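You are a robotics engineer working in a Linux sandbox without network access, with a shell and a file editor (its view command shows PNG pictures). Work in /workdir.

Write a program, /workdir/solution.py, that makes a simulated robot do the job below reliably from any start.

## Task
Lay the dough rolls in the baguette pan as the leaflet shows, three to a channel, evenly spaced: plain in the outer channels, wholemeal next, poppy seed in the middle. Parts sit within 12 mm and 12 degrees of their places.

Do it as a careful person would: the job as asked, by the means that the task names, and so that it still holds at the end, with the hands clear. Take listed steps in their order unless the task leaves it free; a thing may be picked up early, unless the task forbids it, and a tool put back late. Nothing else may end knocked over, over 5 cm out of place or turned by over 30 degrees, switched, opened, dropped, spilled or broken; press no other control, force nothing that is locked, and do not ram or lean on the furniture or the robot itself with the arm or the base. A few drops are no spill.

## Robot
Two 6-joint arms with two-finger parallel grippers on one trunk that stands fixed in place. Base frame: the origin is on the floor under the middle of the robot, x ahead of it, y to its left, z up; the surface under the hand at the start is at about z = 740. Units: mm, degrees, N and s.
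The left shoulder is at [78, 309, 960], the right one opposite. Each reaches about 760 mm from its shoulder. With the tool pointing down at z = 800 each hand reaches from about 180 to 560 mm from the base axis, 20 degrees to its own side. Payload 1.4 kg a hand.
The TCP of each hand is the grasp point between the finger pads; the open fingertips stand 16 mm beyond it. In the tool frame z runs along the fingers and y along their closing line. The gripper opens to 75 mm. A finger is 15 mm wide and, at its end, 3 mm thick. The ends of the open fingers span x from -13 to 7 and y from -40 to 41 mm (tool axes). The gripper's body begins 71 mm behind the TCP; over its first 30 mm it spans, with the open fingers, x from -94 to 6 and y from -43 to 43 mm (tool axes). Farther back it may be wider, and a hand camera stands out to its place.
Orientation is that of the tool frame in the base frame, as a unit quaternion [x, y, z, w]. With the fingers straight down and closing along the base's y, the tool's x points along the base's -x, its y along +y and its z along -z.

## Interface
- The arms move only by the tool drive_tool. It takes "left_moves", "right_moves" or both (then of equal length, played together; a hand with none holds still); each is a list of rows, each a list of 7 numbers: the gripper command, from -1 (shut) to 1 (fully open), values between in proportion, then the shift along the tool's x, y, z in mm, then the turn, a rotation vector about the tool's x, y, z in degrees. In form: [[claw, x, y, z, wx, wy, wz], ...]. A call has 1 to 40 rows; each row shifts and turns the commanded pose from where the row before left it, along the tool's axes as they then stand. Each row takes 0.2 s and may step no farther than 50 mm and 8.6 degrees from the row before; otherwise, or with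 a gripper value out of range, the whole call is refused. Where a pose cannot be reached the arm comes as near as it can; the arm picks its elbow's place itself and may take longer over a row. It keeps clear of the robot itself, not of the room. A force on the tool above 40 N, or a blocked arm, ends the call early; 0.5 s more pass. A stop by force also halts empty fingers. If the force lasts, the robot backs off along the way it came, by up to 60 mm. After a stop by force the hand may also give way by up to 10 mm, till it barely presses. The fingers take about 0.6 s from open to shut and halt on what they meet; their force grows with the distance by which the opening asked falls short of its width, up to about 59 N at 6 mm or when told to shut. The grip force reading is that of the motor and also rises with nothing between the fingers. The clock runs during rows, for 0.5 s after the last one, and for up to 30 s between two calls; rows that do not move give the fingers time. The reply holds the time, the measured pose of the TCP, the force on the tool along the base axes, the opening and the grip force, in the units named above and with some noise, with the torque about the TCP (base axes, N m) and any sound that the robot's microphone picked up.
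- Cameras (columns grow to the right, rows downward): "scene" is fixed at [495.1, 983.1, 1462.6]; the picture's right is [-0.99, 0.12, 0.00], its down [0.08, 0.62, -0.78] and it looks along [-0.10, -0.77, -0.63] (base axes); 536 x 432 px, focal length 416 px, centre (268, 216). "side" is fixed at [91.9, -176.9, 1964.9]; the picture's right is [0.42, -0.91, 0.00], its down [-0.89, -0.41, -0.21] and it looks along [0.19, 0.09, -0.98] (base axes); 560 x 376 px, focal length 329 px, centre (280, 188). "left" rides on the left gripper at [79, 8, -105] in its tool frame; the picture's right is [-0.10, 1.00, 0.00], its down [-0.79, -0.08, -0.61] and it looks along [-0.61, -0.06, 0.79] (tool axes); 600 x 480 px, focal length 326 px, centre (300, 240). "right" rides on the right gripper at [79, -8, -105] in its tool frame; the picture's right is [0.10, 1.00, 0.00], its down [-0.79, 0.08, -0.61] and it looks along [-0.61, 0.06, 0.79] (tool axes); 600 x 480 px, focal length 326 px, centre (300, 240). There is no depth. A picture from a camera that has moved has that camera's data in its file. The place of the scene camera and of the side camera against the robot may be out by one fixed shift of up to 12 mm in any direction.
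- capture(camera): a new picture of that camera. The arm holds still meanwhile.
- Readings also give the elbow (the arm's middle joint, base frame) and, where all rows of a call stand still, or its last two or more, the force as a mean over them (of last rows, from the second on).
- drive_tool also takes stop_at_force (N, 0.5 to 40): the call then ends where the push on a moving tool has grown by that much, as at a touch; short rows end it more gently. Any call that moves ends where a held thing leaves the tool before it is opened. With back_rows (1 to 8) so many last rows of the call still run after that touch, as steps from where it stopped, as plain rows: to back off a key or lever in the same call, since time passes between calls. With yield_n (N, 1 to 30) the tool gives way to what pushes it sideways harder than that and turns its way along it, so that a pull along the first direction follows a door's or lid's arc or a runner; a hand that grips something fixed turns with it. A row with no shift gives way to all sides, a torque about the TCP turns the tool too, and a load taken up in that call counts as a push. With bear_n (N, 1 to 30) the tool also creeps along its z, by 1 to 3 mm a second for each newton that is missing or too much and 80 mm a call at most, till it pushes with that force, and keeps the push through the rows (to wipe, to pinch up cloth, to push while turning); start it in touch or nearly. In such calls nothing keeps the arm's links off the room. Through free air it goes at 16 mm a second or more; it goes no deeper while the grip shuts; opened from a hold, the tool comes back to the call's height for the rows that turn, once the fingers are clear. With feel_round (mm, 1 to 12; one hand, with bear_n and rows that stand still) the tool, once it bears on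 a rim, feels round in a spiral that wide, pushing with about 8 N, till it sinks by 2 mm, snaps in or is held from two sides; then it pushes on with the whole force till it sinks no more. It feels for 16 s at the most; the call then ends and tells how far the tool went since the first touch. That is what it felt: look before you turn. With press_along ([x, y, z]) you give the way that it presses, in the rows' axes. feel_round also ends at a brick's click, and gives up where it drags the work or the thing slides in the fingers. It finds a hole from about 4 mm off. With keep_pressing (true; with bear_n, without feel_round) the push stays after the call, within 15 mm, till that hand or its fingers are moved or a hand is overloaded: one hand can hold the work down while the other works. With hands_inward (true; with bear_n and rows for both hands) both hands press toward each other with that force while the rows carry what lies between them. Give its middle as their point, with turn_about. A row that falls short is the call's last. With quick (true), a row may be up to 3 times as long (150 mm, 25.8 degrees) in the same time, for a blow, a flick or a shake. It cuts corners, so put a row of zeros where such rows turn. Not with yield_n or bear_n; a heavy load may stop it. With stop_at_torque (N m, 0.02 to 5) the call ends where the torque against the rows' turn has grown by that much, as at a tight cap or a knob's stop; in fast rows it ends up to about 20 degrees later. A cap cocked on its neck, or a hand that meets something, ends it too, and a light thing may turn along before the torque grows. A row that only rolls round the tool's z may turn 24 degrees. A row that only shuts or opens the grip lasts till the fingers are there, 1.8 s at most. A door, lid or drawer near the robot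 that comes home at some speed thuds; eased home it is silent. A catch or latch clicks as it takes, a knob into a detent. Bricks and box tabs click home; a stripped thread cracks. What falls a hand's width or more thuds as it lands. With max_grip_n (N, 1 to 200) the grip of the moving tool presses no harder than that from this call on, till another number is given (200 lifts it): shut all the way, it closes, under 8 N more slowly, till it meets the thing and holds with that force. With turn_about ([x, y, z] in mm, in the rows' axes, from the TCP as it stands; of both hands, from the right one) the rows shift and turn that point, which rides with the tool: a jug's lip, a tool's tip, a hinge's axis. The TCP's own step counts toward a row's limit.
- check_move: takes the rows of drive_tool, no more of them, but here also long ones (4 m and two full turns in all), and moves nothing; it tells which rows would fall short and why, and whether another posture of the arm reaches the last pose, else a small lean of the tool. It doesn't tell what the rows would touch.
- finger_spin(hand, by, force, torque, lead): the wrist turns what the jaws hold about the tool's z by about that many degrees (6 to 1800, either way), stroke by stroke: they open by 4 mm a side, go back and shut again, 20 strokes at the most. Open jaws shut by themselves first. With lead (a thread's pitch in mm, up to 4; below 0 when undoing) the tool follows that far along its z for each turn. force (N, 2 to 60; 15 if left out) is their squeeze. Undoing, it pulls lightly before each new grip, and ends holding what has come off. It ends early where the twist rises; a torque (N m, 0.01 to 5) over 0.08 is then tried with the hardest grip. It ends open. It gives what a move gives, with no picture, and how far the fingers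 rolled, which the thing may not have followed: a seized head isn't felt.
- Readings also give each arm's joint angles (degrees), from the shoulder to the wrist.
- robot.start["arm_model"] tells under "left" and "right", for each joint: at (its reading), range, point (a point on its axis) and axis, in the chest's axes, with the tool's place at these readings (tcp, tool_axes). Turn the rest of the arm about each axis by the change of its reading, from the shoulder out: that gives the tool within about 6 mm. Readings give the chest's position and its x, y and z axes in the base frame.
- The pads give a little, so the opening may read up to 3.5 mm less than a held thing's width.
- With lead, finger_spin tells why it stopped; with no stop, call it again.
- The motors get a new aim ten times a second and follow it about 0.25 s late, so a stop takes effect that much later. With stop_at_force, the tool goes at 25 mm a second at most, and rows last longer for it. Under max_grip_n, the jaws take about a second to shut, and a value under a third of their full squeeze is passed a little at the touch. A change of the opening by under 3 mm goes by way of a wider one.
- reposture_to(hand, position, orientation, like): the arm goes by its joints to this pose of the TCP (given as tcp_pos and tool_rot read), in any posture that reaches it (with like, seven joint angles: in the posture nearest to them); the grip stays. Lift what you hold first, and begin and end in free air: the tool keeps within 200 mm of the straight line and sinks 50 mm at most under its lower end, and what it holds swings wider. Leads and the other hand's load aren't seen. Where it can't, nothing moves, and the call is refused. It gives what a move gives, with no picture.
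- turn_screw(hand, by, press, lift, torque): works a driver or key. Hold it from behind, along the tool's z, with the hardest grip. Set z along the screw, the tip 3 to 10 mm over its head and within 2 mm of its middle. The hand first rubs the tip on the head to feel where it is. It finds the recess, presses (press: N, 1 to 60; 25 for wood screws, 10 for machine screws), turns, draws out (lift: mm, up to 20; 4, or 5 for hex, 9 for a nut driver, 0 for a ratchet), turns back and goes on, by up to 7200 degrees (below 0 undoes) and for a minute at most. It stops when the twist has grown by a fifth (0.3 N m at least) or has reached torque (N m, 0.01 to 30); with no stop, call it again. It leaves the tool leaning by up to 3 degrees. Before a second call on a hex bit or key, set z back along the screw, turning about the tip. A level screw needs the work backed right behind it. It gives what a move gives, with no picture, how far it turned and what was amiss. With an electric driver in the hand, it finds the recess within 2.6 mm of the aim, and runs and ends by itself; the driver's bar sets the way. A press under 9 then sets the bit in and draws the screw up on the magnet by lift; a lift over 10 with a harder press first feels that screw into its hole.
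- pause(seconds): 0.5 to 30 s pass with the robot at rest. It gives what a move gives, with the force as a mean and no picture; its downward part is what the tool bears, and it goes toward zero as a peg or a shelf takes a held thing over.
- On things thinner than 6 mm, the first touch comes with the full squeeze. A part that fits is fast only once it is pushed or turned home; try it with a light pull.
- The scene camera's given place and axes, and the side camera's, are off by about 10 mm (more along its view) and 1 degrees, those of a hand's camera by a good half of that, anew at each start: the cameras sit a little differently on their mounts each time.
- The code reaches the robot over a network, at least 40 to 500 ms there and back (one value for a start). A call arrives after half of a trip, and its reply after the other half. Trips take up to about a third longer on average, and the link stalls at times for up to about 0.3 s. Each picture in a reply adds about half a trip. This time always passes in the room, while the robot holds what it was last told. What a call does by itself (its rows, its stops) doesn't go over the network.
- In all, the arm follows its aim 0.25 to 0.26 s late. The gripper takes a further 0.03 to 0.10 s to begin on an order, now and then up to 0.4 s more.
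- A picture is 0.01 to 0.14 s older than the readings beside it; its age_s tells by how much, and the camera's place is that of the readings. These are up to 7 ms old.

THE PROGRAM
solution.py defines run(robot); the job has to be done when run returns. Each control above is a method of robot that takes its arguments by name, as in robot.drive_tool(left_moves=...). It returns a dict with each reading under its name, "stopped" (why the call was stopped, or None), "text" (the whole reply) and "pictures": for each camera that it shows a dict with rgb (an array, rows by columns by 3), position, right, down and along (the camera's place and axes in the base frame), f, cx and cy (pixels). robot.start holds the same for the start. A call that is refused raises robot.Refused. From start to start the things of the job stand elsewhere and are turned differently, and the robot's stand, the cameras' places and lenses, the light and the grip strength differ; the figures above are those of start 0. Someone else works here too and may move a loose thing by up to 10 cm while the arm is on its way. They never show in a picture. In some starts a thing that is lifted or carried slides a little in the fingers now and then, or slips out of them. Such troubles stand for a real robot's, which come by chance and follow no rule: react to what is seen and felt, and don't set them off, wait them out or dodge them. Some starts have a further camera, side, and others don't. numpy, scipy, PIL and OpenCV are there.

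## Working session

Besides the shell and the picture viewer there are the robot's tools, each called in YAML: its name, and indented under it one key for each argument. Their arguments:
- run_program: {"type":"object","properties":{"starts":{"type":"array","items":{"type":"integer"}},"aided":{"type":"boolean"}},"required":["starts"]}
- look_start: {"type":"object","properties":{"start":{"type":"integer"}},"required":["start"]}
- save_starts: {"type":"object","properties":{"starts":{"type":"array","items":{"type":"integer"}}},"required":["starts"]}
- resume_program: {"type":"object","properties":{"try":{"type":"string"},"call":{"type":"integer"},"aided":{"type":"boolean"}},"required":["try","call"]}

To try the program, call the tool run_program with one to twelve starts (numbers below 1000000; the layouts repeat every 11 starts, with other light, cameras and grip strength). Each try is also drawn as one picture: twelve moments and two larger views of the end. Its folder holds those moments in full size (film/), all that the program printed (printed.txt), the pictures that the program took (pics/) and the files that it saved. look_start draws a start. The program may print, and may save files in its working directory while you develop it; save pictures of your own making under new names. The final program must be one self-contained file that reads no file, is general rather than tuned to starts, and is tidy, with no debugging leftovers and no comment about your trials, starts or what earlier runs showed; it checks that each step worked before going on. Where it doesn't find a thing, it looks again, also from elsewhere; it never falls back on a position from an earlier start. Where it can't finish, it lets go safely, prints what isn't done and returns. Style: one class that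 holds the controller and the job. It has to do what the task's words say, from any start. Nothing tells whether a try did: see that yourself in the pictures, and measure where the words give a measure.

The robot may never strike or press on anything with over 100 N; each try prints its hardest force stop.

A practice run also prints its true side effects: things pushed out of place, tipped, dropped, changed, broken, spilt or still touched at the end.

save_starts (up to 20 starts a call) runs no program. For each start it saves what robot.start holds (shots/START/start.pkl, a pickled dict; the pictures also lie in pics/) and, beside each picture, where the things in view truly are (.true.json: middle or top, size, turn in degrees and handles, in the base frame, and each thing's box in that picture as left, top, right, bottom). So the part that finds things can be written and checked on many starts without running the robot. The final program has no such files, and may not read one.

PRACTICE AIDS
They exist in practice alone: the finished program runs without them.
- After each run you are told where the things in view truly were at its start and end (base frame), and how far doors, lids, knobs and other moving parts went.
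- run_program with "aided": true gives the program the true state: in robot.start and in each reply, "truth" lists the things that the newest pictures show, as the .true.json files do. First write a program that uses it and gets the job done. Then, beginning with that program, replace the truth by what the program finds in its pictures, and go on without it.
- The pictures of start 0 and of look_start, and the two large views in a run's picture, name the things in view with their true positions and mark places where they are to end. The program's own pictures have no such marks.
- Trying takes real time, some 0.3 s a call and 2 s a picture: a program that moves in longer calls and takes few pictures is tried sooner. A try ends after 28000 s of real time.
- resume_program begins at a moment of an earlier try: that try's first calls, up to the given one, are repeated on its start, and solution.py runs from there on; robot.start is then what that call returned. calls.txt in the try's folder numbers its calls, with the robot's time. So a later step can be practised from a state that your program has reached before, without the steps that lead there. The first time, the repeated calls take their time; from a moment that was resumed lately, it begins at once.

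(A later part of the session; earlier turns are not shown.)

```bash
cd /workdir; cat src/c5.py; cat src/c6.py
```

```text
    # ---- Planning.

    def places(self):
        """The places in the pan, in the leaflet's order: channel by channel, from the far side."""
        pan = self.pose_of(self.pan)
        return [SimpleNamespace(number=number, channel=channel, along=along, kind=RECIPE[channel],
                                pose=pan @ shift((2 - channel) * CHANNEL, along, PAN_FLOOR + ROLL_FLAT) @ spin(Z, np.pi / 2))
                for number, (channel, along) in enumerate(product(range(len(RECIPE)), PLACES_ALONG))]

    def sits_in(self, roll, place):
        along, across, up, yaw, pitch, _ = values_of(np.linalg.inv(place.pose) @ self.level_pose(roll))
        slack = 1.0 if roll.tries < 3 else 1.35
        return (roll.kind == place.kind and np.linalg.norm([along, across, up]) < 8 * slack
                and np.hypot(wrapped(yaw, np.pi), pitch) < 8 * slack * DEG
                and chance_near(roll.belief, 0, 12.5 * DEG) > 0.5)

    def still_to_do(self):
        """The rolls that are not in a place, and the places without their roll."""
        rolls, places = self.lying(), []
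        for place in self.places():
            there = [roll for roll in rolls if self.sits_in(roll, place)][:1]
            rolls = without(rolls, there)
            places += [] if there else [place]
        return rolls, places

    def grips_on(self, hand, roll, heights):
        """The ways to take hold of a roll that the arm can reach: tool poses in the roll's level frame, with costs."""
        along, pitch, lean, flip = grid(np.r_[span(48, 9), -55, 55, -61, 61], span(64, 17) * DEG, span(56, 29) * DEG,
                                        [0, np.pi]).T
        level, gaps = self.level_pose(roll), 2 * ROLL_WIDE * girth(along)
        poses = shift(along) @ spin(X, lean) @ pointing_down(flip, 0, pitch) @ shift(z=DEPTH - FINGERTIP)
        tips = carry(level @ poses, fingertips(gaps))
        lack = np.maximum(height_at(heights, tips) + 0.5 - tips[..., Z], 0).max(1)
        shallower = lack / np.maximum(-(level @ poses)[:, Z, Z], 0.1)
        poses = poses @ shift(z=-shallower)
        joints = self.joints_for(hand, level @ poses)
        costs = (slant_cost(level @ poses) + strain_cost(joints) + (along / 24) ** 2 + (shallower / 2.5) ** 2
                 + self.rng.uniform(0, 1.5 * roll.tries + 0.01, len(along)))
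        keep = np.isfinite(costs) & (shallower < DEPTH + 1)
        return SimpleNamespace(poses=poses[keep], costs=costs[keep], gaps=gaps[keep], depths=DEPTH - shallower[keep])

    def way_in(self, hand, poses, gap, heights):
        """The cost of coming down along the fingers to each pose; infinite where there is no room."""
        joints, points = self.joints_for(hand, poses[:, None] @ shift(z=[0, -12, -30, -HOVER])), gripper_points(gap)
        reachable, joints = joint_margin(joints).min(1) > DEG, np.nan_to_num(joints)
        clear = reachable & (self.room(hand, joints, points, heights).min(1) > -0.5)
        return np.where(clear, 8 * ramp(guard_room(hand, joints, points).min(1), 10, 0) ** 2, np.inf)

    def best_release(self, hand, holds, gap, targets, costs, heights):
        """The cheapest way to let go of a roll, held in one of these ways, at one of these targets."""
        hold, target = np.nonzero(np.isfinite(costs))
        poses = targets[target] @ holds[hold]
        costs = costs[hold, target] + slant_cost(poses)
        order = np.argsort(costs)[:6000]
        costs[order] += strain_cost(self.joints_for(hand, poses[order]))
        order = order[np.argsort(costs[order])]
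        best, tips = None, gripper_points(gap + OPENING)[:TIP_POINTS]
        for chunk in np.array_split(order, np.arange(50, 900, 50))[:-1]:
            chunk = chunk[costs[chunk] < (best.cost if best else np.inf)]
            if not len(chunk):
                break
            drops = np.maximum(1.5 - room_above(heights, poses[chunk], tips), 2.5)
            ways = self.way_in(hand, shift(z=drops) @ poses[chunk], gap + OPENING, heights)
            totals = np.where(drops < 14, costs[chunk] + ways + (drops / 5) ** 2, np.inf)
            i = totals.argmin()
            if totals[i] < (best.cost if best else np.inf):
                best = SimpleNamespace(cost=totals[i], hold=hold[chunk[i]], target=target[chunk[i]],
                                       pose=shift(z=drops[i]) @ poses[chunk[i]])
        return best

    def targets_for(self, hand, roll, place, holds):
        """Poses for a roll in a place, or on this hand's board if there is none, and their costs for each hold."""
        if place:
            flip, tilt = grid([0, np.pi], np.array([0, 3, -3, 6, -6]) * DEG).T
            targets = place.pose @ spin(Z, flip) @ spin(X, tilt)
            facing = -(targets @ holds[:, None])[..., Y, X] * (np.sign(place.along) or SIDES[hand])
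            return targets, (tilt / DEG / 2) ** 2 + 2 * (facing < 0)
        board = self.pose_of(self.boards[list(SIDES).index(hand)])
        x, yaw = grid(span(BOARD_HALF[X] - 45, 27), np.arange(12) * np.pi / 6).T
        spots = board @ shift(x, 0, BOARD_TOP + ROLL_HIGH - 1.5) @ spin(Z, yaw)
        free = np.min([roll_gap(spots, self.pose_of(other)) for other in self.lying(but=roll)] + [x * 0 + 70], axis=0)
        fits = (free > 16) & (np.abs(x) + ROLL_HALF * np.abs(np.cos(yaw)) < BOARD_HALF[X] - 30)
        costs = np.where(fits, ((70 - free) / 20) ** 2 + ((spots[:, X, 3] - 400) / 70) ** 2 + np.sin(yaw) ** 2, np.inf)
        best, tilts = np.argsort(costs)[:14], TILTS[::2]
        targets = (spots[best, None] @ spin(X, tilts)).reshape(-1, 4, 4)
        costs = costs[best, None] + righting_cost(roll.belief, tilts - TILTS[roll.belief.argmax()])
        return targets, np.tile(costs.ravel(), (len(holds), 1))

    def plan(self, roll, place=None, tow=None):
        """The cheapest way to take a roll to a place, to tow it by a given shift, or else to take it to the board."""
        hand = self.nearer_hand(self.pose_of(roll))
        heights, level, tilt = self.obstacles(but=roll), self.level_pose(roll), self.mean[roll.block, TILT]
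        grips = self.grips_on(hand, roll, heights)
        holds = spin(X, -tilt) @ grips.poses
        if place:
            firm = (grips.depths > 3) & (np.abs(grips.poses[:, X, 3]) < 45)
            outlook = np.where(firm & (np.abs(holds[:, Z, Y]) < 0.62), slant_cost(holds), np.inf)
        elif tow is None:
            turns = span(96, 25) * DEG
            outlook = slant_cost(spin(X, turns)[:, None] @ grips.poses) + righting_cost(roll.belief, turns)[:, None]
            outlook = np.where(np.abs(grips.poses[:, X, 3]) < 50, outlook.min(0), np.inf)
        else:
            outlook = np.zeros(len(holds))
        order, best = np.argsort(grips.costs + outlook)[:1500], None
        for chunk in np.array_split(order, np.arange(40, len(order), 40)):
            chunk = chunk[grips.costs[chunk] + outlook[chunk] < (best.cost - 1 if best else np.inf)]
            if not len(chunk):
                break
            for spare, extra in ((19, 0), (11, 2)):
                gap, poses = np.median(grips.gaps[chunk]) + spare, grips.poses[chunk]
                # A leaning hand comes with its lower finger close to the roll, so that it stays off the ground.
                lean = (level @ poses)[:, Z, Y]
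                offsets = np.sign(lean) * ramp(np.abs(lean), 0.25, 0.5) * ((gap - grips.gaps[chunk]) / 2 - 3)
                ways = self.way_in(hand, level @ poses @ shift(y=offsets, z=-4 * np.abs(lean)), gap, heights)
                clear = np.isfinite(ways)
                if not clear.any():
                    continue
                targets, costs = (self.targets_for(hand, roll, place, holds[chunk[clear]]) if tow is None
                                  else ((tow @ self.pose_of(roll))[None], 0))
                costs = costs + (grips.costs[chunk] + ways + extra)[clear, None]
                release = self.best_release(hand, holds[chunk[clear]], 34, targets, costs, heights)
                if release and (not best or release.cost < best.cost):
                    best = SimpleNamespace(hand=hand, roll=roll, place=place, tow=tow, cost=release.cost, gap=gap,
                                           grip=poses[clear][release.hold], offset=offsets[clear][release.hold],
                                           depth=grips.depths[chunk[clear]][release.hold])
                if clear.all():
                    break
        return best

    def plan_tow(self, roll):
        """A plan to draw a roll nearer, if it lies far out and the way is free."""
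        pose = self.pose_of(roll)
        way = (SHOULDER * [1, SIDES[self.nearer_hand(pose)], 1] - pose[:3, 3])[:2]
        tow = shift(*TOW * way / np.linalg.norm(way), BOARD_TOP)
        free = all(roll_gap(tow @ pose, self.pose_of(other)) > 12 for other in self.lying(but=roll))
        return self.plan(roll, tow=tow) if free and np.linalg.norm(way) > HANDY_REACH else None

    def tilt_known(self, roll):
        """Whether a roll's tilt is sure enough; less will do for one that has been handled often."""
        sure = np.interp(roll.tries, [3, MOST_TRIES - 2], [0.92, 0.4])
        return chance_near(roll.belief, TILTS[roll.belief.argmax()], 9 * DEG) > sure

    def ready(self, roll):
        """Whether a roll is known to lie near enough to upright to go straight into the pan."""
        return self.tilt_known(roll) and abs(self.mean[roll.block, TILT]) < 20 * DEG

    def pairings(self, rolls, places):
        """Which roll goes to which place: each hand on its own side, awkward rolls last, far ones first."""
        costs = np.full((len(rolls), len(places)), 1e6)
        for i, roll in enumerate(rolls):
            start = self.pose_of(roll)
            shoulder = SHOULDER * [1, SIDES[self.nearer_hand(start)], 1]
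            haste = start[X, 3] / 500 - 3 * (not self.ready(roll) or start[X, 3] > 690) - roll.tries / 2
            for j, place in enumerate(places):
                stretch = max(np.linalg.norm((place.pose[:3, 3] - shoulder)[:2]) - 500, 0)
                if roll.kind == place.kind:
                    costs[i, j] = (((place.pose - start)[Y, 3] / 100) ** 2 + (stretch / 60) ** 2
                                   + (haste + 40) * place.channel - 50 * (roll_gap(start, place.pose) < -10))
        pairs = [(rolls[i], places[j]) for i, j in zip(*linear_sum_assignment(costs)) if costs[i, j] < 1e6]
        return sorted(pairs, key=lambda pair: pair[1].number)

    def step_for(self, roll, place):
        """The next step in getting a roll to a place: a plan, a roll to study, or None."""
        for other in self.lying(but=roll):
            if roll_gap(place.pose, self.pose_of(other)) < 0:
                return self.plan(other) if other.tries < MOST_TRIES else None
        handy = not self.in_pan(roll) and self.mean[roll.block, X] < HANDY_REACH and self.rest_of(roll)[2]
        if not self.tilt_known(roll) and roll.looks < (MOST_LOOKS if handy else 1):
            return SimpleNamespace(roll=roll, hand=None)
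        plans = [self.plan(roll, place)] if self.ready(roll) else [None]
        if not plans[0] or plans[0].cost > 22:
            plans.append(self.plan(roll) or self.plan_tow(roll))
            if plans[1] and self.ready(roll) and roll.tries:
                plans[1].cost += 25
        return min(filter(None, plans), key=lambda plan: plan.cost, default=None)

    def next_step(self):
        """The next thing to do for the rolls that are known, or None."""
        for roll in self.rolls:
            if roll.doubted and roll.looks < MOST_LOOKS:
                return SimpleNamespace(roll=roll, hand=None)
        rolls, places = self.still_to_do()
        pairs = self.pairings([roll for roll in rolls if roll.tries < MOST_TRIES], places)
        return next(filter(None, (self.step_for(*pair) for pair in pairs)), None)

    # ---- Handling rolls.

    def holds(self, hand):
        return 16 < self.reply[hand + "_finger_gap"] < 42

    def carry_out(self, plan):
        hand = plan.hand
        plan.roll.tries += 1
        if not self.grasp(plan):
            return
        if plan.tow is not None:
            self.line(hand, plan.tow @ self.tool(hand), 10)
            self.let_go(hand)
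            return
        self.back_off(hand)
        if self.check_hold(hand):
            self.put(hand, plan.place)

    def grasp(self, plan):
        """Takes hold of a roll; False, with the hand open and clear, if that did not work."""
        hand, roll, arm = plan.hand, plan.roll, self.arms[plan.hand]
        arm.gap = plan.gap

        def beside(back):
            return self.level_pose(roll) @ plan.grip @ shift(y=plan.offset, z=-back)

        if not self.travel(hand, self.joints_for(hand, beside(HOVER))):
            return self.withdraw(hand)
        self.look(hand)
        if without([roll], self.rolls):
            return False
        arrived = self.line(hand, beside(32))
        self.look(hand)
        if without([roll], self.rolls) or not arrived or not self.ease_to(hand, beside(0)):
            return self.withdraw(hand)
        arm.gap = 0.0
        if abs(plan.offset) > 1:
            self.line(hand, shift(z=-1.5) @ self.level_pose(roll) @ plan.grip, 3)
        self.set_gap(hand, 0.0)
        if not self.holds(hand):
            self.set_gap(hand, plan.gap)
            return self.withdraw(hand, roll)
        x, _, z, yaw, pitch, tilt = values_of(np.linalg.inv(self.tool(hand)) @ self.pose_of(roll))
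        self.set_block(roll.block, [x, 0, z, np.round(yaw / np.pi) * np.pi, pitch, tilt],
                       spreads([2, 0.5, 2], [2, 4, 0.01]))
        arm.held, arm.first_gap, arm.taken_at = roll, self.reply[hand + "_finger_gap"], self.tool(hand)
        return True

    def withdraw(self, hand, touched=None):
        self.back_off(hand)
        if touched:
            self.loosen(touched, spreads([3, 3, 1], [3, 1, 0]))
        self.look(hand)
        return False

    def loosen(self, thing, spread):
        index = np.arange(6) + 6 * thing.block
        self.cov[index, index] += spread ** 2

    def check_hold(self, hand):
        """Measures how the roll lies in the fingers; False if it has slipped out."""
        arm = self.arms[hand]
        roll = arm.held
        if self.holds(hand):
            self.loosen(roll, spreads([5, 0.2, 2], [0.5, 6, 0]))
            self.look(hand)
            self.feel_tilt(hand)
            return True
        arm.held = None
        roll.looks = 0
        self.lose(roll, self.tool(hand)[:3, 3], False)
        self.set_gap(hand, 75.0)
        self.look(hand, search=True)
        return False

    def feel_tilt(self, hand):
        """Doubts the held roll's tilt if the fingers have closed farther than they should on it."""
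        arm, gap = self.arms[hand], self.reply[hand + "_finger_gap"]
        roll, hold = arm.held, np.linalg.inv(self.pose_of(arm.held))
        square = abs(hold[X, 3]) < 16 and abs(hold[Z, Y]) < 0.13
        if square and arm.first_gap < UPRIGHT_GAP and self.tilt_known(roll):
            roll.belief = roll.belief - 12 * (np.abs(wrapped(TILTS - TILTS[roll.belief.argmax()], np.pi)) < 9 * DEG)
            roll.belief = np.maximum(roll.belief, roll.belief.max() - 3)
        elif gap < max(arm.first_gap - 1.2, UPRIGHT_GAP * square) and self.tilt_known(roll):
            roll.belief = tilt_prior(TILTS[roll.belief.argmax()], 9 * DEG, 0.02)

    def release_plan(self, hand, place):
        """Where to let go of the held roll: in its place, else on the board, else where it was taken from."""
        arm = self.arms[hand]
        holds = np.linalg.inv(self.pose_of(arm.held))[None]
        for goal in (place, None) if place and self.tilt_known(arm.held) else (None,):
            targets, costs = self.targets_for(hand, arm.held, goal and self.places()[goal.number], holds)
            release = self.best_release(hand, holds, self.reply[hand + "_finger_gap"], targets, costs, self.obstacles())
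            if release:
                release.place = goal
                return release
        return SimpleNamespace(pose=shift(z=4) @ arm.taken_at, place=None)

    def put(self, hand, place):
        """Lays the held roll down, after a last look from just above at how it lies in the fingers."""
        release = self.release_plan(hand, place)
        for last_chance in (False, False, False, False, True):
            if self.miss(hand, release.pose @ shift(z=-40)) > 45:
                self.travel(hand, self.joints_for(hand, release.pose @ shift(z=-HOVER)))
            arrived = self.holds(hand) and self.line(hand, release.pose @ shift(z=-40))
            if not self.check_hold(hand):
                return
            anew = self.release_plan(hand, release.place)
            steady = arrived and np.abs(step_between(release.pose, anew.pose)).max() < 12
            if steady or last_chance:
                if self.ease_to(hand, (anew if steady else release).pose) or last_chance or not self.holds(hand):
                    break
                anew = self.release_plan(hand, None)
            release = anew
            self.back_off(hand)
        self.let_go(hand)

    def let_go(self, hand):
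        """Opens the fingers a little, draws back and looks at how the roll has come to lie."""
        arm = self.arms[hand]
        roll = arm.held
        if not self.holds(hand):
            self.back_off(hand)
            self.check_hold(hand)
            return
        values = values_of(self.tool(hand) @ self.pose_of(roll))
        self.set_gap(hand, self.reply[hand + "_finger_gap"] + OPENING)
        arm.held, roll.looks = None, 0
        roll.belief = settled(roll.belief, values[TILT] - TILTS[roll.belief.argmax()])
        self.mean[roll.block] = values
        z, pitch, _ = self.rest_of(roll)
        self.set_block(roll.block, [*values[:2], z, values[YAW], pitch, TILTS[roll.belief.argmax()]],
                       spreads([3, 3, 1], [3, 1.5, 0.01]))
        self.back_off(hand)
        self.look(hand)

    # ---- The job.

    def make_room(self):
        """Slides the pan outward a little if its near channel lies too close under the robot for a hand."""
        first = self.mean[self.pan.block, X]
        for hand in ("left", "right", "left"):
            lack = NEAREST_CHANNEL - self.places()[-1].pose[X, 3]
            way = min(lack + 6, MOST_SLIDE - (self.mean[self.pan.block, X] - first))
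            if lack <= 0 or way < 6:
                return
            self.slide_pan(hand, way)

    def slide_pan(self, hand, way):
        """Sets the shut fingers into a channel, draws the pan along by its flank and measures where it has got to."""
        def fingers_at(across):
            return (self.pose_of(self.pan) @ shift(CHANNEL + across, 0, 20 + FINGERTIP)
                    @ pointing_down(-SIDES[hand] * np.pi / 2))

        self.arms[hand].gap = 0.0
        if not self.travel(hand, self.joints_for(hand, fingers_at(8) @ shift(z=-HOVER))):
            return
        self.look(hand)
        start, flank = fingers_at(8), fingers_at(29)
        if self.ease_to(hand, start):
            self.line(hand, fingers_at(33 + way), 4)
            moved = max((self.tool(hand) - flank)[X, 3], 0)
            self.line(hand, shift(moved) @ start, 8)
            self.mean[self.pan.block, X] += moved
            self.loosen(self.pan, spreads([7, 3, 0], [1, 0, 0]))
        self.back_off(hand)
        for name, (*posture, gap) in product(SIDES, STATIONS[1:3]):
            self.arms[name].gap = gap
            self.travel(name, inverse(name, station(name, *posture)))
            self.look(name)

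    def inspect(self):
        """Looks at every place in the pan once more."""
        points = np.array([place.pose[:3, 3] for place in self.places()])
        left = np.ones(len(points))
        for _ in range(7):
            if left.max() < 0.5:
                break
            self.look_from_best(lambda view, eyes: sight_quality(view, eyes, points, 65) @ left)
            left *= 1 - sight_quality(self.last_view, self.last_view.eye, points, 55)

    def fill_pan(self):
        inspected, searches, patience = False, 0, 8
        for _ in range(MOST_STEPS):
            missing = not self.all_known() and searches < MOST_SEARCHES
            step = None if missing and patience else self.next_step()
            if step and step.hand:
                known, inspected = len(self.rolls), False
                self.carry_out(step)
                patience = 5 * (len(self.rolls) < known)
            elif step:
                self.study(step.roll)
            elif missing:
                searches, patience = searches + 1, max(patience - 1, 0)
                self.seek_rolls()
            elif not inspected:
                self.inspect()
                inspected = True
            else:
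                break

    def run(self):
        try:
            if self.survey():
                self.make_room()
                self.fill_pan()
        finally:
            for hand in SIDES:
                self.park(hand)
        places = self.still_to_do()[1] if self.pan else None
        if places is None:
            print("Not done: the pan was not found.")
        elif places:
            print("Not done: no roll lies right in", ", ".join(
                f"channel {place.channel + 1} at {place.along:.0f} mm" for place in places))
        else:
            print("All rolls lie in their places.")


def run(robot):
    Baker(robot).run()
```

```bash
cd /workdir; cat src/geo.py; cat src/plan.py; cat src/c4.py
```

```text
from itertools import product
from types import SimpleNamespace

import cv2
import numpy as np
from scipy.optimize import linear_sum_assignment
from scipy.spatial.transform import Rotation

X, Y, Z, YAW, PITCH, TILT = range(6)
DEG = np.pi / 180

# The arms. Joints: swing, shoulder, elbow, wrist pitch, wrist yaw, tool roll.
SIDES = {"left": 1.0, "right": -1.0}
SHOULDER = np.array([60.0, 300.0, 960.0])
SHOULDER_OUT, UPPER_ARM, FOREARM, WRIST, TOOL = 20.0, 264.0, (-60.0, 0.0, 245.0), 74.0, (44.0, 0.0, 166.3)
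JOINT_LOW = np.array([-140, -80, 20, -84, -80, -110]) * DEG
JOINT_HIGH = np.array([140, 112, 170, 84, 80, 110]) * DEG
JOINT_PLAY = np.array([0.25, 0.3, 1.0, 0.8, 0.6, 0.87]) * DEG
LOADED_PLAY = np.array([0, 1.7, 0, 0.25, 0, 0]) * DEG


def shift(x=0.0, y=0.0, z=0.0):
    """Pure translations as 4 x 4 poses; like all the geometry here it broadcasts over arrays."""
    x, y, z = np.broadcast_arrays(x, y, z)
    pose = np.zeros(x.shape + (4, 4)) + np.eye(4)
    pose[..., X, 3], pose[..., Y, 3], pose[..., Z, 3] = x, y, z
    return pose


def spin(axis, angle):
    """Pure rotations about a coordinate axis."""
    pose = np.zeros(np.shape(angle) + (4, 4)) + np.eye(4)
    i, j = (axis + 1) % 3, (axis + 2) % 3
    pose[..., i, i] = pose[..., j, j] = np.cos(angle)
    pose[..., j, i], pose[..., i, j] = np.sin(angle), -np.sin(angle)
    return pose


def pose_from(values):
    """The pose for [x, y, z, yaw, pitch, roll]."""
    x, y, z, yaw, pitch, roll = np.moveaxis(np.asarray(values, float), -1, 0)
    return shift(x, y, z) @ spin(Z, yaw) @ spin(Y, pitch) @ spin(X, roll)


def values_of(pose):
    return np.r_[pose[:3, 3], Rotation.from_matrix(pose[:3, :3]).as_euler("ZYX")]


def carry(pose, points):
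    return points @ np.swapaxes(pose[..., :3, :3], -1, -2) + pose[..., None, :3, 3]


def step_between(start, end):
    """Shift and rotation vector (degrees) from one pose to another, in the axes of the first."""
    step = np.linalg.inv(start) @ end
    return np.r_[step[:3, 3], Rotation.from_matrix(step[:3, :3]).as_rotvec(degrees=True)]


def blend(start, end, share):
    step = step_between(start, end) * share
    pose = shift(*step[:3])
    pose[:3, :3] = Rotation.from_rotvec(step[3:], degrees=True).as_matrix()
    return start @ pose


def pointing_down(yaw=0.0, lean=0.0, pitch=0.0):
    """The tool turned by yaw from straight down, then leant about its x and pitched about its y."""
    return spin(Z, yaw) @ spin(Y, np.pi) @ spin(X, lean) @ spin(Y, pitch)


def forward(hand, joints):
    q = np.moveaxis(joints, -1, 0)
    return (shift(*SHOULDER * [1, SIDES[hand], 1]) @ spin(Z, q[0]) @ shift(SHOULDER_OUT) @ spin(Y, q[1])
            @ shift(z=UPPER_ARM) @ spin(Y, q[2]) @ shift(*FOREARM) @ spin(Y, q[3]) @ shift(z=WRIST)
            @ spin(X, q[4]) @ spin(Z, q[5]) @ shift(*TOOL))


def inverse(hand, pose):
    """The joints for tool poses, NaN where the arm is too short."""
    x, y, z = np.moveaxis((pose @ shift(*-np.array(TOOL)))[..., :3, 3] - SHOULDER * [1, SIDES[hand], 1], -1, 0)
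    swing = np.arctan2(y, x)
    m = spin(Z, -swing) @ pose
    pitch = np.arctan2(m[..., 0, 2], m[..., 2, 2]) % (2 * np.pi)
    out, up = np.hypot(x, y) - SHOULDER_OUT - WRIST * np.sin(pitch), z - WRIST * np.cos(pitch)
    fore = np.linalg.norm(FOREARM)
    cosine = (out ** 2 + up ** 2 - UPPER_ARM ** 2 - fore ** 2) / (2 * UPPER_ARM * fore)
    bend = np.arccos(np.where(np.abs(cosine) < 1, cosine, np.nan))
    shoulder = np.arctan2(out, up) - np.arctan2(fore * np.sin(bend), UPPER_ARM + fore * cosine)
    elbow = bend - np.arctan2(FOREARM[X], FOREARM[Z])
    return np.stack([swing, shoulder, elbow, pitch - shoulder - elbow, -np.arcsin(np.clip(m[..., 1, 2], -1, 1)),
                     np.arctan2(m[..., 1, 0], m[..., 1, 1])], -1)


def joint_margin(joints):
    """How far the joints are from their nearest limit; negative where they are beyond it or NaN."""
    return np.nan_to_num(np.minimum(joints - JOINT_LOW, JOINT_HIGH - joints).min(-1), nan=-1.0)


def read_joints(hand, reply):
    angles, mirror = reply[hand + "_joint angles"], -SIDES[hand]
    return np.array([mirror * angles[0], angles[1], angles[3], angles[4], mirror * (angles[5] - 90),
                     mirror * angles[6]]) * DEG


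def read_pose(hand, reply):
    pose = shift(*reply[hand + "_tcp_pos"])
    pose[:3, :3] = Rotation.from_quat(reply[hand + "_tool_rot"]).as_matrix()
    return pose


def rows_along(hand, path, claw, stride=45.0):
    """Rows for drive_tool that follow a list of joint sets, straight in joint space."""
    rows = []
    for start, end in zip(path, path[1:]):
        count = 1
        while True:
            poses = forward(hand, np.linspace(start, end, count + 1))
            steps = np.array([step_between(a, b) for a, b in zip(poses, poses[1:])])
            excess = max(np.linalg.norm(steps[:, :3], axis=1).max() / stride,
                         np.linalg.norm(steps[:, 3:], axis=1).max() / 8.4)
            if excess <= 1:
                break
            count = max(count + 1, int(count * excess))
        rows += [[claw, *step] for step in steps.tolist()]
    return rows


# ---- Shapes and costs for planning.

HOVER, DEPTH, GRIP_FORCE, OPENING = 75.0, 7.0, 12.0, 9.0
HANDY_REACH, TOW, NEAREST_CHANNEL, MOST_SLIDE = 640.0, 80.0, 205.0, 36.0
UPRIGHT_GAP, TIP_POINTS = 31.8, 24
PARK = np.array([55, -10, 95, 80, 0, 0]) * DEG
# Where a hand first looks from: swing, reach and height of the wrist's line, outward tilt, tool roll, finger gap.
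STATIONS = [(20, 330, 1020, 8, 100, 75), (5, 310, 1030, 8, 0, 8), (-22, 400, 1000, 12, -105, 75),
            (0, 370, 1020, 12, -85, 40), (25, 400, 1000, 12, -60, 75), (15, 500, 980, 15, 10, 8)]


def station(hand, swing, reach, height, tilt, roll):
    side = SIDES[hand]
    return (shift(SHOULDER[X], side * SHOULDER[Y], height) @ spin(Z, side * swing * DEG) @ shift(reach)
            @ spin(Y, np.pi - tilt * DEG) @ spin(Z, side * roll * DEG) @ shift(TOOL[X]))


def postures(rng, count=24000):
    """Random postures with the hand camera above the table."""
    joints = rng.uniform([-65, -30, 25, 110, -45, -105], [65, 85, 140, 200, 45, 105], (count, 6)) * DEG
    joints[:, 3] -= joints[:, 1] + joints[:, 2]
    height = forward("left", joints)[:, Z, 3]
    return joints[(joint_margin(joints) > 4 * DEG) & (height > 795) & (height < 1050)]


def gripper_points(gap):
    """Points all over the hand, from the fingertips back: x, y, z and the room that each one needs."""
    points = []
    for z in (16, 12, 8, 3, -2, -8, -14, -20, -28, -36, -44, -52):
        front, back, thick = (np.interp(-z, -FINGER[:, 0], column) for column in FINGER.T[1:])
        for share in np.linspace(0, 1, 3 if z > -20 else 5):
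            outer = thick + share * min(0, 2 - thick / 2)
            points += [[front + share * (back - front), side * (gap / 2 + out), z]
                       for side in (1, -1) for out in ([outer, 0] if z > 10 else [outer])]
    wrist = carry(spin(Z, np.arange(8) * np.pi / 4), grid([42], [0], [-140, -200, -260])).reshape(-1, 3) - [TOOL[X], 0, 0]
    points = np.r_[points, gripper_body(gap), wrist, grid([66, 92], span(20, 3), [-120, -91])]
    return np.c_[points, np.interp(-points[:, Z], [-16, -8, 10, 57], [0, 0.5, 2.5, 4])]


def fingertips(gaps):
    """The points of the fingers' ends for each of these gaps."""
    shut, apart = (gripper_points(gap)[:TIP_POINTS, :3] for gap in (0, 1))
    return shut + gaps[:, None, None] * (apart - shut)


def off_platform(points):
    return np.maximum(PLATFORM[0] - points, points - PLATFORM[1]).max(-1)


def guard_room(hand, joints, points):
    """How much nearer to its own body the robot would let the hand come, at these readings."""
    return off_platform(carry(forward(hand, joints), points[points[:, 3] >= 0, :3])).min(-1) - GUARD_MARGIN


def room_above(heights, poses, points):
    """How much room the points, at each pose, have beyond what they need."""
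    places = carry(poses, points[:, :3])
    return np.minimum(places[..., Z] - height_at(heights, places) - points[:, 3], off_platform(places) - 3).min(-1)


def slant_cost(poses):
    """The cost of a tool that leans across the roll or is pitched along it."""
    lean, pitch = (np.arcsin(np.clip(poses[..., Z, axis], -1, 1)) / DEG for axis in (Y, X))
    return np.where(poses[..., Z, Z] < -0.45, (lean / 16) ** 2 + (pitch / 22) ** 2, np.inf)


def strain_cost(joints):
    margin = joint_margin(joints) / DEG
    return np.where(margin > 2.0, 6 / np.maximum(margin, 1), np.inf)


def chances(belief):
    weights = np.exp(belief - belief.max())
    return weights / weights.sum()


def chance_near(belief, tilt, within):
    return chances(belief)[np.abs(wrapped(TILTS - tilt)) <= within].sum()


def righting_cost(belief, turns):
    """How much work a roll will still be after it is laid down turned by these angles about its axis."""
    tilts = np.abs(wrapped(np.add.outer(turns, TILTS))) / DEG
    return (12 * ramp(tilts, 6, 24) + tilts / 4) @ chances(belief)


def settled(belief, turn):
    """The belief about a roll's tilt after it has been turned by an angle and let go."""
    tilts = wrapped(TILTS + turn)
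    rights_itself = chances(belief) * (1 - ramp(np.abs(tilts), 12 * DEG, 30 * DEG))
    spread = np.exp(-0.5 * (wrapped(TILTS[:, None] - tilts) / (18 * DEG)) ** 2) * np.maximum(ANY_TILT, 0.2)[:, None]
    upright = np.exp(tilt_prior(0, 3 * DEG, 0.02))
    after = rights_itself.sum() * upright + (spread / spread.sum(0)) @ (chances(belief) - rights_itself)
    # The flat side is easily taken for one on the opposite side, so a roll that has been turned gets a second look.
    return np.log(after + 0.2 * (abs(wrapped(turn)) > 22 * DEG) * np.roll(after, len(TILTS) // 2) + 2e-5)


def telling_sides(belief):
    """How much a roll's likely tilts differ in outline when it is seen from each of TILTS, counted from above."""
    angles = TILTS[:, None] - TILTS
    reach = (np.stack([np.cos(angles), np.sin(angles)], -1) @ roll_skin(np.zeros(1))[0, :, 1:].T).max(-1)
    doubt = (reach - (reach @ chances(belief))[:, None]) ** 2 @ chances(belief)
    return np.sqrt(doubt + np.roll(doubt, len(TILTS) // 2))

    # ---- Looking.

    def snap(self, hand):
        return self.view_from(hand, self.robot.capture(camera=hand)["pictures"][hand])

    def survey(self):
        """Looks over the table with both hands and maps it; once more, from farther round, if that fails."""
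        for turn in (0, -18, 18):
            views = []
            for hand in SIDES:
                for swing, *rest, gap in STATIONS:
                    self.arms[hand].gap = gap
                    self.travel(hand, inverse(hand, station(hand, swing + turn, *rest)))
                    views.append(self.snap(hand))
            if self.map_table(views):
                self.unseen = np.where(np.abs(SPOTS[:, Y]) > PAN_HALF[Y] - 40, 1.0, 0.2)
                for view in views:
                    self.tick_off(view)
                return True
        return False

    def look(self, hand, search=False):
        """Takes a picture and brings everything in line with it; rolls that have moved are looked for anew."""
        view, known = self.snap(hand), len(self.rolls)
        self.drift(hand, view.joints)
        view.sights = self.measure(view)
        if search or len(self.rolls) < known or not self.all_known():
            self.discover(view)
            self.tick_off(view)
        self.judge_tilts(view)
        return view

    def spots(self):
        return carry(self.pose_of(self.pan), SPOTS)

    def tick_off(self, view):
        self.unseen *= 1 - 0.85 * sight_quality(view, view.eye, self.spots(), 70)

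    def look_from_best(self, merit_of, hands=SIDES, search=False):
        """Looks from the posture whose camera pose has the highest merit; False if none has any."""
        heights, options = cv2.dilate(self.heights(self.lying()), np.ones((15, 15))), []
        for hand in hands:
            arm, now = self.arms[hand], read_joints(hand, self.reply)
            joints = postures(self.rng)
            merits = merit_of(arm.open_view, self.tool(hand, joints) @ arm.mount)
            merits = merits / (1 + 0.1 * np.abs(joints - now).max(1))
            order = np.argsort(-merits)[:300]
            order = order[self.room(hand, joints[order], gripper_points(75), heights) > 22]
            options += [(merits[i], hand, joints[i]) for i in order[:1] if merits[i] > 0]
        if options:
            _, hand, joints = max(options, key=lambda option: option[0])
            self.arms[hand].gap = 75.0
            self.travel(hand, joints)
            self.look(hand, search)
        return bool(options)

    def all_known(self):
        return all(sum(roll.kind == kind for roll in self.rolls) >= len(PLACES_ALONG) * RECIPE.count(kind)
                   for kind in KINDS)

    def seek_rolls(self):
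        """Looks where a roll is likeliest to have been overlooked."""
        likely = np.argsort(-self.unseen * self.rng.uniform(0.5, 1, len(SPOTS)))[:200]
        points, weights = self.spots()[likely], self.unseen[likely]
        self.look_from_best(lambda view, eyes: sight_quality(view, eyes, points, 70) @ weights, search=True)

    def study(self, roll):
        """Looks closely at a roll: from above if it is in doubt, else from where its likely tilts differ most."""
        pose, telling = self.level_pose(roll), telling_sides(roll.belief)
        spine = carry(pose, grid(span(72, 5), [0], [0]))

        def merit_of(view, eyes):
            x, y, z = carry(np.linalg.inv(pose), eyes[:, :3, 3]).T
            nearness = 1 / np.maximum(x ** 2 + y ** 2 + z ** 2, 170 ** 2)
            if roll.doubted:
                return sight_quality(view, eyes, spine, 22).min(-1) * z * nearness
            seen = sight_quality(view, eyes, spine, 22, steep=(0.25, 0.3)).min(-1) > 0.5
            return seen * np.interp(np.arctan2(-y, z), TILTS, telling) * np.hypot(y, z) * nearness

        roll.looks += 1
        self.look_from_best(merit_of, [self.nearer_hand(pose)])

    def nearer_hand(self, pose):
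        return "left" if pose[Y, 3] > 0 else "right"
```

```bash
cd /workdir; cat src/c2.py
```

```text
    # ---- Measuring outlines in a hand camera's picture.

    def view_from(self, hand, picture):
        arm, view = self.arms[hand], view_of(picture)
        view.hand, view.joints, view.gap = hand, read_joints(hand, self.reply), self.reply[hand + "_finger_gap"]
        view.blocks, view.measured = list(arm.blocks), []
        view.fingers, view.finger_pieces = arm.fingers, finger_pieces(view.gap)
        view.hand_mask = np.zeros(view.rgb.shape[:2], np.uint8)
        cover(view, np.linalg.inv(arm.mount), [gripper_body(view.gap), *view.finger_pieces], view.hand_mask)
        grey = np.median(view.rgb[view.hand_mask > 0], axis=0) + 15
        view.rgb, view.grey = view.rgb * np.clip(grey.mean() / grey, 0.88, 1.12).astype(np.float32), grey.mean()
        view.hand_mask = cv2.dilate(view.hand_mask, np.ones((15, 15)))
        view.free = cv2.distanceTransform(np.pad(1 - view.hand_mask, 1), cv2.DIST_L2, 3)[1:-1, 1:-1]
        self.last_view = view
        return view

    def things(self):
        return [thing for thing in (self.pan, *self.boards, *self.rolls) if thing]

    def lying(self, but=None):
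        return without(self.rolls, [but] + [arm.held for arm in self.arms.values()])

    def sight(self, view, wanted):
        """For the things wanted, the visible stretches of their outlines and how they move with the estimate."""
        arm = self.arms[view.hand]
        errors = self.mean[view.blocks] + NUDGES
        from_tool = np.linalg.inv(arm.mount @ pose_from(errors[:, MOUNT]))
        from_room = from_tool @ np.linalg.inv(true_tool(view.hand, view.joints, errors))
        view.eye = np.linalg.inv(from_room[0])
        hidden = np.zeros(view.rgb.shape[:2], np.uint8)
        cover(view, from_tool[0], [gripper_body(view.gap)], hidden)
        layers = {"fingers": 0, "platform": 2e3, "pan": 3e3, "board": 4e3}
        platform = SimpleNamespace(kind="platform", block=0)

        def distance(thing):
            return layers.get(thing.kind, 1 if thing is arm.held else
                              np.linalg.norm(self.mean[thing.block, :3] - view.eye[:3, 3]))

        things = sorted([view.fingers, platform, *without(self.things(), wanted), *without(wanted, [view.fingers])],
                        key=distance)
        sights, last = [], max(map(distance, wanted))
        for thing in things:
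            if distance(thing) > last or thing.kind in KINDS and distance(thing) > 650:
                continue
            if thing is platform:
                cover(view, from_room[0], [grid(PLATFORM[:, X], span(PLATFORM[1, Y]), PLATFORM[:, Z])], hidden)
                continue
            columns, poses = np.add.outer(6 * np.array(view.blocks), np.arange(6)).ravel(), from_tool
            pieces = view.finger_pieces if thing is view.fingers else thing.pieces
            if thing is not view.fingers:
                own = pose_from(self.mean[thing.block] + NUDGES[:7, 0])
                frames = from_tool if thing is arm.held else from_room
                poses = np.r_[frames @ own[0], frames[0] @ own[1:]]
                columns = np.r_[columns, 6 * thing.block + np.arange(6)]
            if without([thing], wanted):
                cover(view, poses[0], pieces, hidden)
                continue
            points, pixels, normals, free = outline(view, poses[0], pieces, hidden, 2.0 + (thing.kind in layers))
            free &= np.linalg.norm(carry(poses[0], points), axis=1) < (700 if thing.kind in layers else 560)
            if thing.kind in KINDS and thing is not arm.held and self.pan:
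                to_pan = np.linalg.inv(self.pose_of(self.pan))
                free &= ~behind_pan(carry(to_pan @ own[0], points), (to_pan @ view.eye)[:3, 3])
            if free.sum() < 4:
                continue
            across = (project(view, carry(poses, points[free])) * normals[free, 2]).sum(-1)
            effects = np.zeros((free.sum(), self.mean.size))
            effects[:, columns] = (across[1:] - across[0]).T / 1e-4
            sights.append(SimpleNamespace(thing=thing, points=points[free], pixels=pixels[free], normals=normals[free],
                                          effects=effects, share=free.mean(), range=np.linalg.norm(poses[0, :3, 3])))
        return sights

    def align(self, view, things, searches=()):
        """Updates the estimate by the outlines of things, after a wide search for each group in `searches`."""
        prior, root = self.mean.copy(), np.linalg.cholesky(self.cov)
        error, known = np.zeros(len(root)), np.eye(len(root))
        for group in searches:
            sights = self.sight(view, group) if group else []
            if not sights:
                continue
            doubt = np.linalg.inv(np.linalg.cholesky(known)).T
            effects = np.concatenate([s.effects for s in sights]) @ root
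            reach = int(np.clip(3.5 * np.sqrt(((effects @ doubt) ** 2).sum(1).mean()), 6, 70))
            scores = np.concatenate([edge_scores(view, s.thing.kind, s.pixels, s.normals, reach) for s in sights])
            error += doubt @ likeliest_shift(scores, effects @ doubt, self.rng)
            known += effects.T @ effects / len(effects) / 2.0 ** 2
            self.mean = prior + (root @ error).reshape(-1, 6)
        for spread in (4.0, 2.5, 2.0, 1.5) if searches else (2.5, 2.0, 1.5):
            sights = self.sight(view, things) if things else []
            if not sights:
                self.mean = prior
                return []
            for s in sights:
                scores = edge_scores(view, s.thing.kind, s.pixels, s.normals, int(2 * spread) + 4)
                s.misses, s.strengths = nearest_edges(scores, spread)
            effects = np.concatenate([s.effects for s in sights]) @ root
            misses = np.concatenate([s.misses for s in sights])
            trust = np.concatenate([np.clip(s.strengths - 0.3, 0, 1) / EDGE_NOISE[s.thing.kind] ** 2 for s in sights])
            aims, left = misses + effects @ error, misses
            for _ in range(3):
                weights = trust / (1 + (left / (spread / 2)) ** 2) ** 2
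                known = np.eye(len(root)) + effects.T @ (effects * weights[:, None])
                error = np.linalg.solve(known, effects.T @ (weights * aims))
                left = aims - effects @ error
            self.mean = prior + (root @ error).reshape(-1, 6)
        self.cov = root @ np.linalg.solve(known, root.T)
        self.cov = (self.cov + self.cov.T) / 2
        for s, part in zip(sights, np.split(left, np.cumsum([len(s.misses) for s in sights]))):
            s.misses = part
            s.found = (np.abs(part) < max(1.5, 300 / s.range)) & (s.strengths > 0.45)
        return sights

    def measure(self, view):
        """Aligns all that a view has not been used for yet, and checks that the rolls are where they were."""
        things = without([view.fingers, *self.things()], view.measured)
        alone = [thing for thing in things if thing is view.fingers or thing is self.arms[view.hand].held]
        searches = [] if view.measured else [[thing] for thing in alone] + [without(things, alone)]
        sights = self.align(view, things, searches)
        view.measured += things
        for sight in sights:
            if not without([sight.thing], self.lying()) and len(sight.found) >= 18 and sight.range < 450:
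                self.review(view, sight)
        return sights

    def fit_roll(self, view, roll):
        """Fits a roll to a view; if its outline is only partly found, also as slim as it looks lying on its side."""
        start, fits = (self.mean, self.cov), []
        _, y, z, _ = np.linalg.inv(self.level_pose(roll)) @ view.eye[:, 3]
        for tilt, handicap in ((self.mean[roll.block, TILT], 0), (np.arctan2(-y, z) + np.pi / 2, 0.08)):
            self.mean, self.cov = (values.copy() for values in start)
            self.mean[roll.block, TILT] = tilt
            self.shift_onto_edges([view], roll, spreads([5, 5, 2.5], [4, 3.5, 0]), 20)
            sight = next(iter(self.align(view, [roll])), None)
            fits.append((sight.found.mean() - handicap if sight else 0, sight, self.mean, self.cov))
            if not 0.4 < fits[-1][0] < 0.85:
                break
        _, sight, self.mean, self.cov = max(fits, key=lambda fit: fit[0])
        return sight

    def review(self, view, sight):
        """Fits a roll anew if its outline was not found; doubts it if that fails, and drops it in a good view."""
        roll, found = sight.thing, sight.found.mean()
        if found < 0.75:
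            mean, cov = self.mean.copy(), self.cov.copy()
            self.loosen(roll, spreads([8, 8, 3], [5, 4, 0]))
            anew = self.fit_roll(view, roll)
            if anew and anew.share > 0.55 and anew.found.mean() > max(0.8, found + 0.2):
                found = anew.found.mean()
                if roll.belief is not None and abs(self.mean[roll.block, TILT] - mean[roll.block, TILT]) > DEG:
                    roll.belief = np.maximum(roll.belief, roll.belief.max() - 3)
            else:
                self.mean, self.cov = mean, cov
        kind = kind_seen(view, self.pose_of(roll))
        roll.doubted = found < (0.4 if kind == "poppy" else 0.55) or kind not in (None, roll.kind)
        if roll.doubted and sight.share > 0.75 and sight.range < 330:
            self.lose(roll, self.mean[roll.block, :3].copy(), roll.belief is not None and self.ready(roll))

    def lose(self, roll, point, upright):
        """Drops a roll that is not where it was thought to be, to be looked for round a point."""
        roll.last_at, roll.was_upright = point, upright
        self.forget(roll)
        if self.pan and roll.belief is not None:
            self.lost.append(roll)
            distances = np.linalg.norm((self.spots() - point)[:, :2], axis=1)
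            self.unseen = np.maximum(self.unseen, 0.1) + 5 * np.exp(-0.5 * (distances / 90) ** 2)

    def recognise(self, roll):
        """Takes a newly found roll for the nearest one of its kind that was lost."""
        def distance(old):
            return np.linalg.norm(old.last_at - self.mean[roll.block, :3]) if old.kind == roll.kind else np.inf

        old = min(self.lost, key=distance, default=None)
        if old and distance(old) < 140:
            self.lost = without(self.lost, [old])
            roll.tries, roll.looks, roll.was_upright = old.tries, old.looks * (distance(old) < 25), old.was_upright

    def discover(self, view):
        """Adds the rolls that a view shows and that are not known yet."""
        guesses = roll_guesses(view)[:5000]
        for roll in self.lying():
            guesses = guesses[roll_gap(guesses, self.pose_of(roll)) > -20]
        for _ in range(12):
            if not len(guesses):
                break
            guess, kind = guesses[0], kind_seen(view, guesses[0])
            guesses = guesses[np.abs(guesses - guess)[:, :2].dot([60, 0, 0, 1]).max(1) > 9]
            if kind is None:
                continue
            roll = self.new_thing(kind, values_of(guess), spreads([50, 50, 6], [20, 5, 0.01]),
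                                  tries=0, looks=0, belief=None, doubted=False, was_upright=False)
            state = self.mean.copy(), self.cov.copy()
            sight = self.fit_roll(view, roll)
            if sight and whole_outline(sight) and kind_seen(view, self.pose_of(roll)) == kind and all(
                    roll_gap(self.pose_of(roll), self.pose_of(other)) > -9 for other in self.lying()):
                roll.doubted = sight.found.mean() < 0.85
                self.recognise(roll)
                self.rolls.append(roll)
                view.measured.append(roll)
                guesses = guesses[roll_gap(guesses, self.pose_of(roll)) > -20]
            else:
                self.mean, self.cov = state
                self.forget(roll)

    def in_pan(self, roll):
        return over_pan((np.linalg.inv(self.pose_of(self.pan)) @ self.pose_of(roll))[:3, 3])

    def rest_of(self, roll):
        return resting(self.heights(self.lying(but=roll)), *self.mean[roll.block, [X, Y, YAW]])

    def judge_tilts(self, view, undisturbed=False):
        """Lets new rolls rest on what is under them, and weighs how each roll in a view is turned about its axis."""
        for roll in self.lying():
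            if roll.belief is None:
                z, pitch, even = self.rest_of(roll)
                laid = even and (roll.was_upright or undisturbed and z > TABLE + ROLL_FLAT + 3)
                roll.belief = tilt_prior(0, 2 * DEG, 0.03 if laid else 0.6 if even else 0.9)
                self.observe(self.entries(roll.block, [Z, PITCH]), [z + (not laid), pitch],
                             [0.6, 0.6 * DEG] if laid else [3, 4 * DEG])
        on_flat = [roll for roll in self.lying() if not self.in_pan(roll)]
        for s in self.sight(view, on_flat) if on_flat else []:
            if s.share > 0.5 and s.range < 400 and not s.thing.doubted:
                s.thing.belief = s.thing.belief + tilt_evidence(view, s, self.mean[s.thing.block, YAW:])
                self.mean[s.thing.block, TILT] = TILTS[s.thing.belief.argmax()]

    def shift_onto_edges(self, views, thing, spread, reach):
        """Moves one thing, by about this spread, to where its outline best fits these views.

        Returns how distinct the edges there are that fix its distance from the robot."""
        sights = [(view, s) for view in views for s in self.sight(view, [thing])]
        if not sights:
            return 0.0
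        scores = np.concatenate([edge_scores(view, thing.kind, s.pixels, s.normals, reach) for view, s in sights])
        effects = np.concatenate([s.effects[:, 6 * thing.block:][:, :6] for _, s in sights])
        step = spread * likeliest_shift(scores, effects * spread, self.rng)
        self.mean[thing.block] += step
        nearness = np.exp(-0.5 * ((np.arange(-reach, reach + 1) - (effects @ step)[:, None]) / 3) ** 2)
        telling = effects[:, X] ** 2 / ((effects[:, :2] ** 2).sum(1) + 1e-9) + 1e-6
        return np.average((scores * nearness).max(1), weights=telling)

    def find_outline(self, views, kind, start):
        """Finds the pan or a board near a pose, trying several distances from the robot."""
        thing, fits = self.new_thing(kind, values_of(start), spreads([50, 50, 0.1], [10, 0.01, 0.01])), []
        self.shift_onto_edges(views, thing, spreads([25, 25, 0], [3, 0, 0]), 70)
        rough = self.mean[thing.block].copy()
        for x in start[X, 3] - 10 + span(42, 7):
            self.mean[thing.block] = np.r_[x, rough[1:]]
            self.shift_onto_edges(views, thing, spreads([6, 6, 0], [0.8, 0, 0]), 18)
            fit = self.shift_onto_edges(views, thing, spreads([2.5, 2.5, 0], [0.3, 0, 0]), 10)
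            fits.append((fit, self.mean[thing.block].copy()))
        self.mean[thing.block] = max(fits, key=lambda option: option[0])[1]
        return thing

    def map_table(self, views):
        """Builds the picture of the table anew from views of both hands; False if they do not agree on the pan."""
        for thing in self.things():
            self.forget(thing)
        self.pan, self.boards = None, []
        for view in views:
            view.blocks[DRIFT] = self.new_block(np.zeros(6), ARM_SPREADS[DRIFT])
        pans = [self.map_side([view for view in views if view.hand == hand]) for hand in SIDES]
        agreed = all(pans) and np.abs(step_between(*map(self.pose_of, pans))).max() < 45
        if agreed:
            left, right = (self.entries(pan.block, [X, Y, YAW]) for pan in pans)
            self.observe(left - right, 0, [0.3, 0.3, 0.03 * DEG])
            self.leaflet = self.pose_of(self.pan) @ shift(LEAFLET_FOOT)
            self.forget(pans[0])
            for roll in self.rolls:
                roll.doubted |= self.in_pan(roll)
            for view in views:
                self.judge_tilts(view, undisturbed=True)
        else:
            self.pan = None
        self.free_blocks += [view.blocks[DRIFT] for view in views]
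        return agreed

    def map_side(self, views):
        """Finds the rolls, the board and the pan in one hand's views; returns the pan, or None."""
        self.pan = None
        self.find_mount(views)
        for view in views:
            self.measure(view)
            self.discover(view)
        place = find_pan(views)
        if place is not None:
            self.pan = self.find_outline(views, "pan", place)
            beside = shift(*np.array(BOARD_BESIDE_PAN) * [1, SIDES[views[0].hand]])
            self.boards.append(self.find_outline(views, "board", self.pose_of(self.pan) @ beside))
            self.leaflet = self.pose_of(self.pan) @ shift(LEAFLET_FOOT)
            for view in views:
                self.measure(view)
            self.start_over(views, [self.pan, self.boards[-1]])
        return self.pan

    def find_mount(self, views):
        """Finds how a hand's camera sits on its mount, from where the fingers show in all its views."""
        fingers = views[0].fingers
        self.mean[fingers.block] = 0
        for scale, reach in ((1.0, 40), (0.4, 14), (0.15, 6)):
            self.shift_onto_edges(views, fingers, ARM_SPREADS[MOUNT] * scale, reach)
        self.set_block(fingers.block, self.mean[fingers.block], spreads(1.3, 0.5))

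    def start_over(self, views, things):
        """Aligns one hand's views once more, so that a wrong first match in one of them does not stay."""
        for view in views:
            view.measured = []
            for part in (OFFSET, FLEX, DRIFT, FOOT):
                self.set_block(view.blocks[part], self.mean[view.blocks[part]] * (part != DRIFT), ARM_SPREADS[part])
        self.trust_readings(views[0].hand)
        for thing in things:
            self.set_block(thing.block, self.mean[thing.block], spreads([12, 12, 0.1], [2, 0.01, 0.01]))
        for roll in self.rolls:
            if self.nearer_hand(self.pose_of(roll)) == views[0].hand:
                x, y, _, yaw, _, _ = self.mean[roll.block]
                z, pitch, _ = resting(self.heights(), x, y, yaw)
                self.set_block(roll.block, [x, y, z, yaw, pitch, 0], spreads([10, 10, 3], [3, 4, 0.01]))
        for view in views:
            self.measure(view)
```

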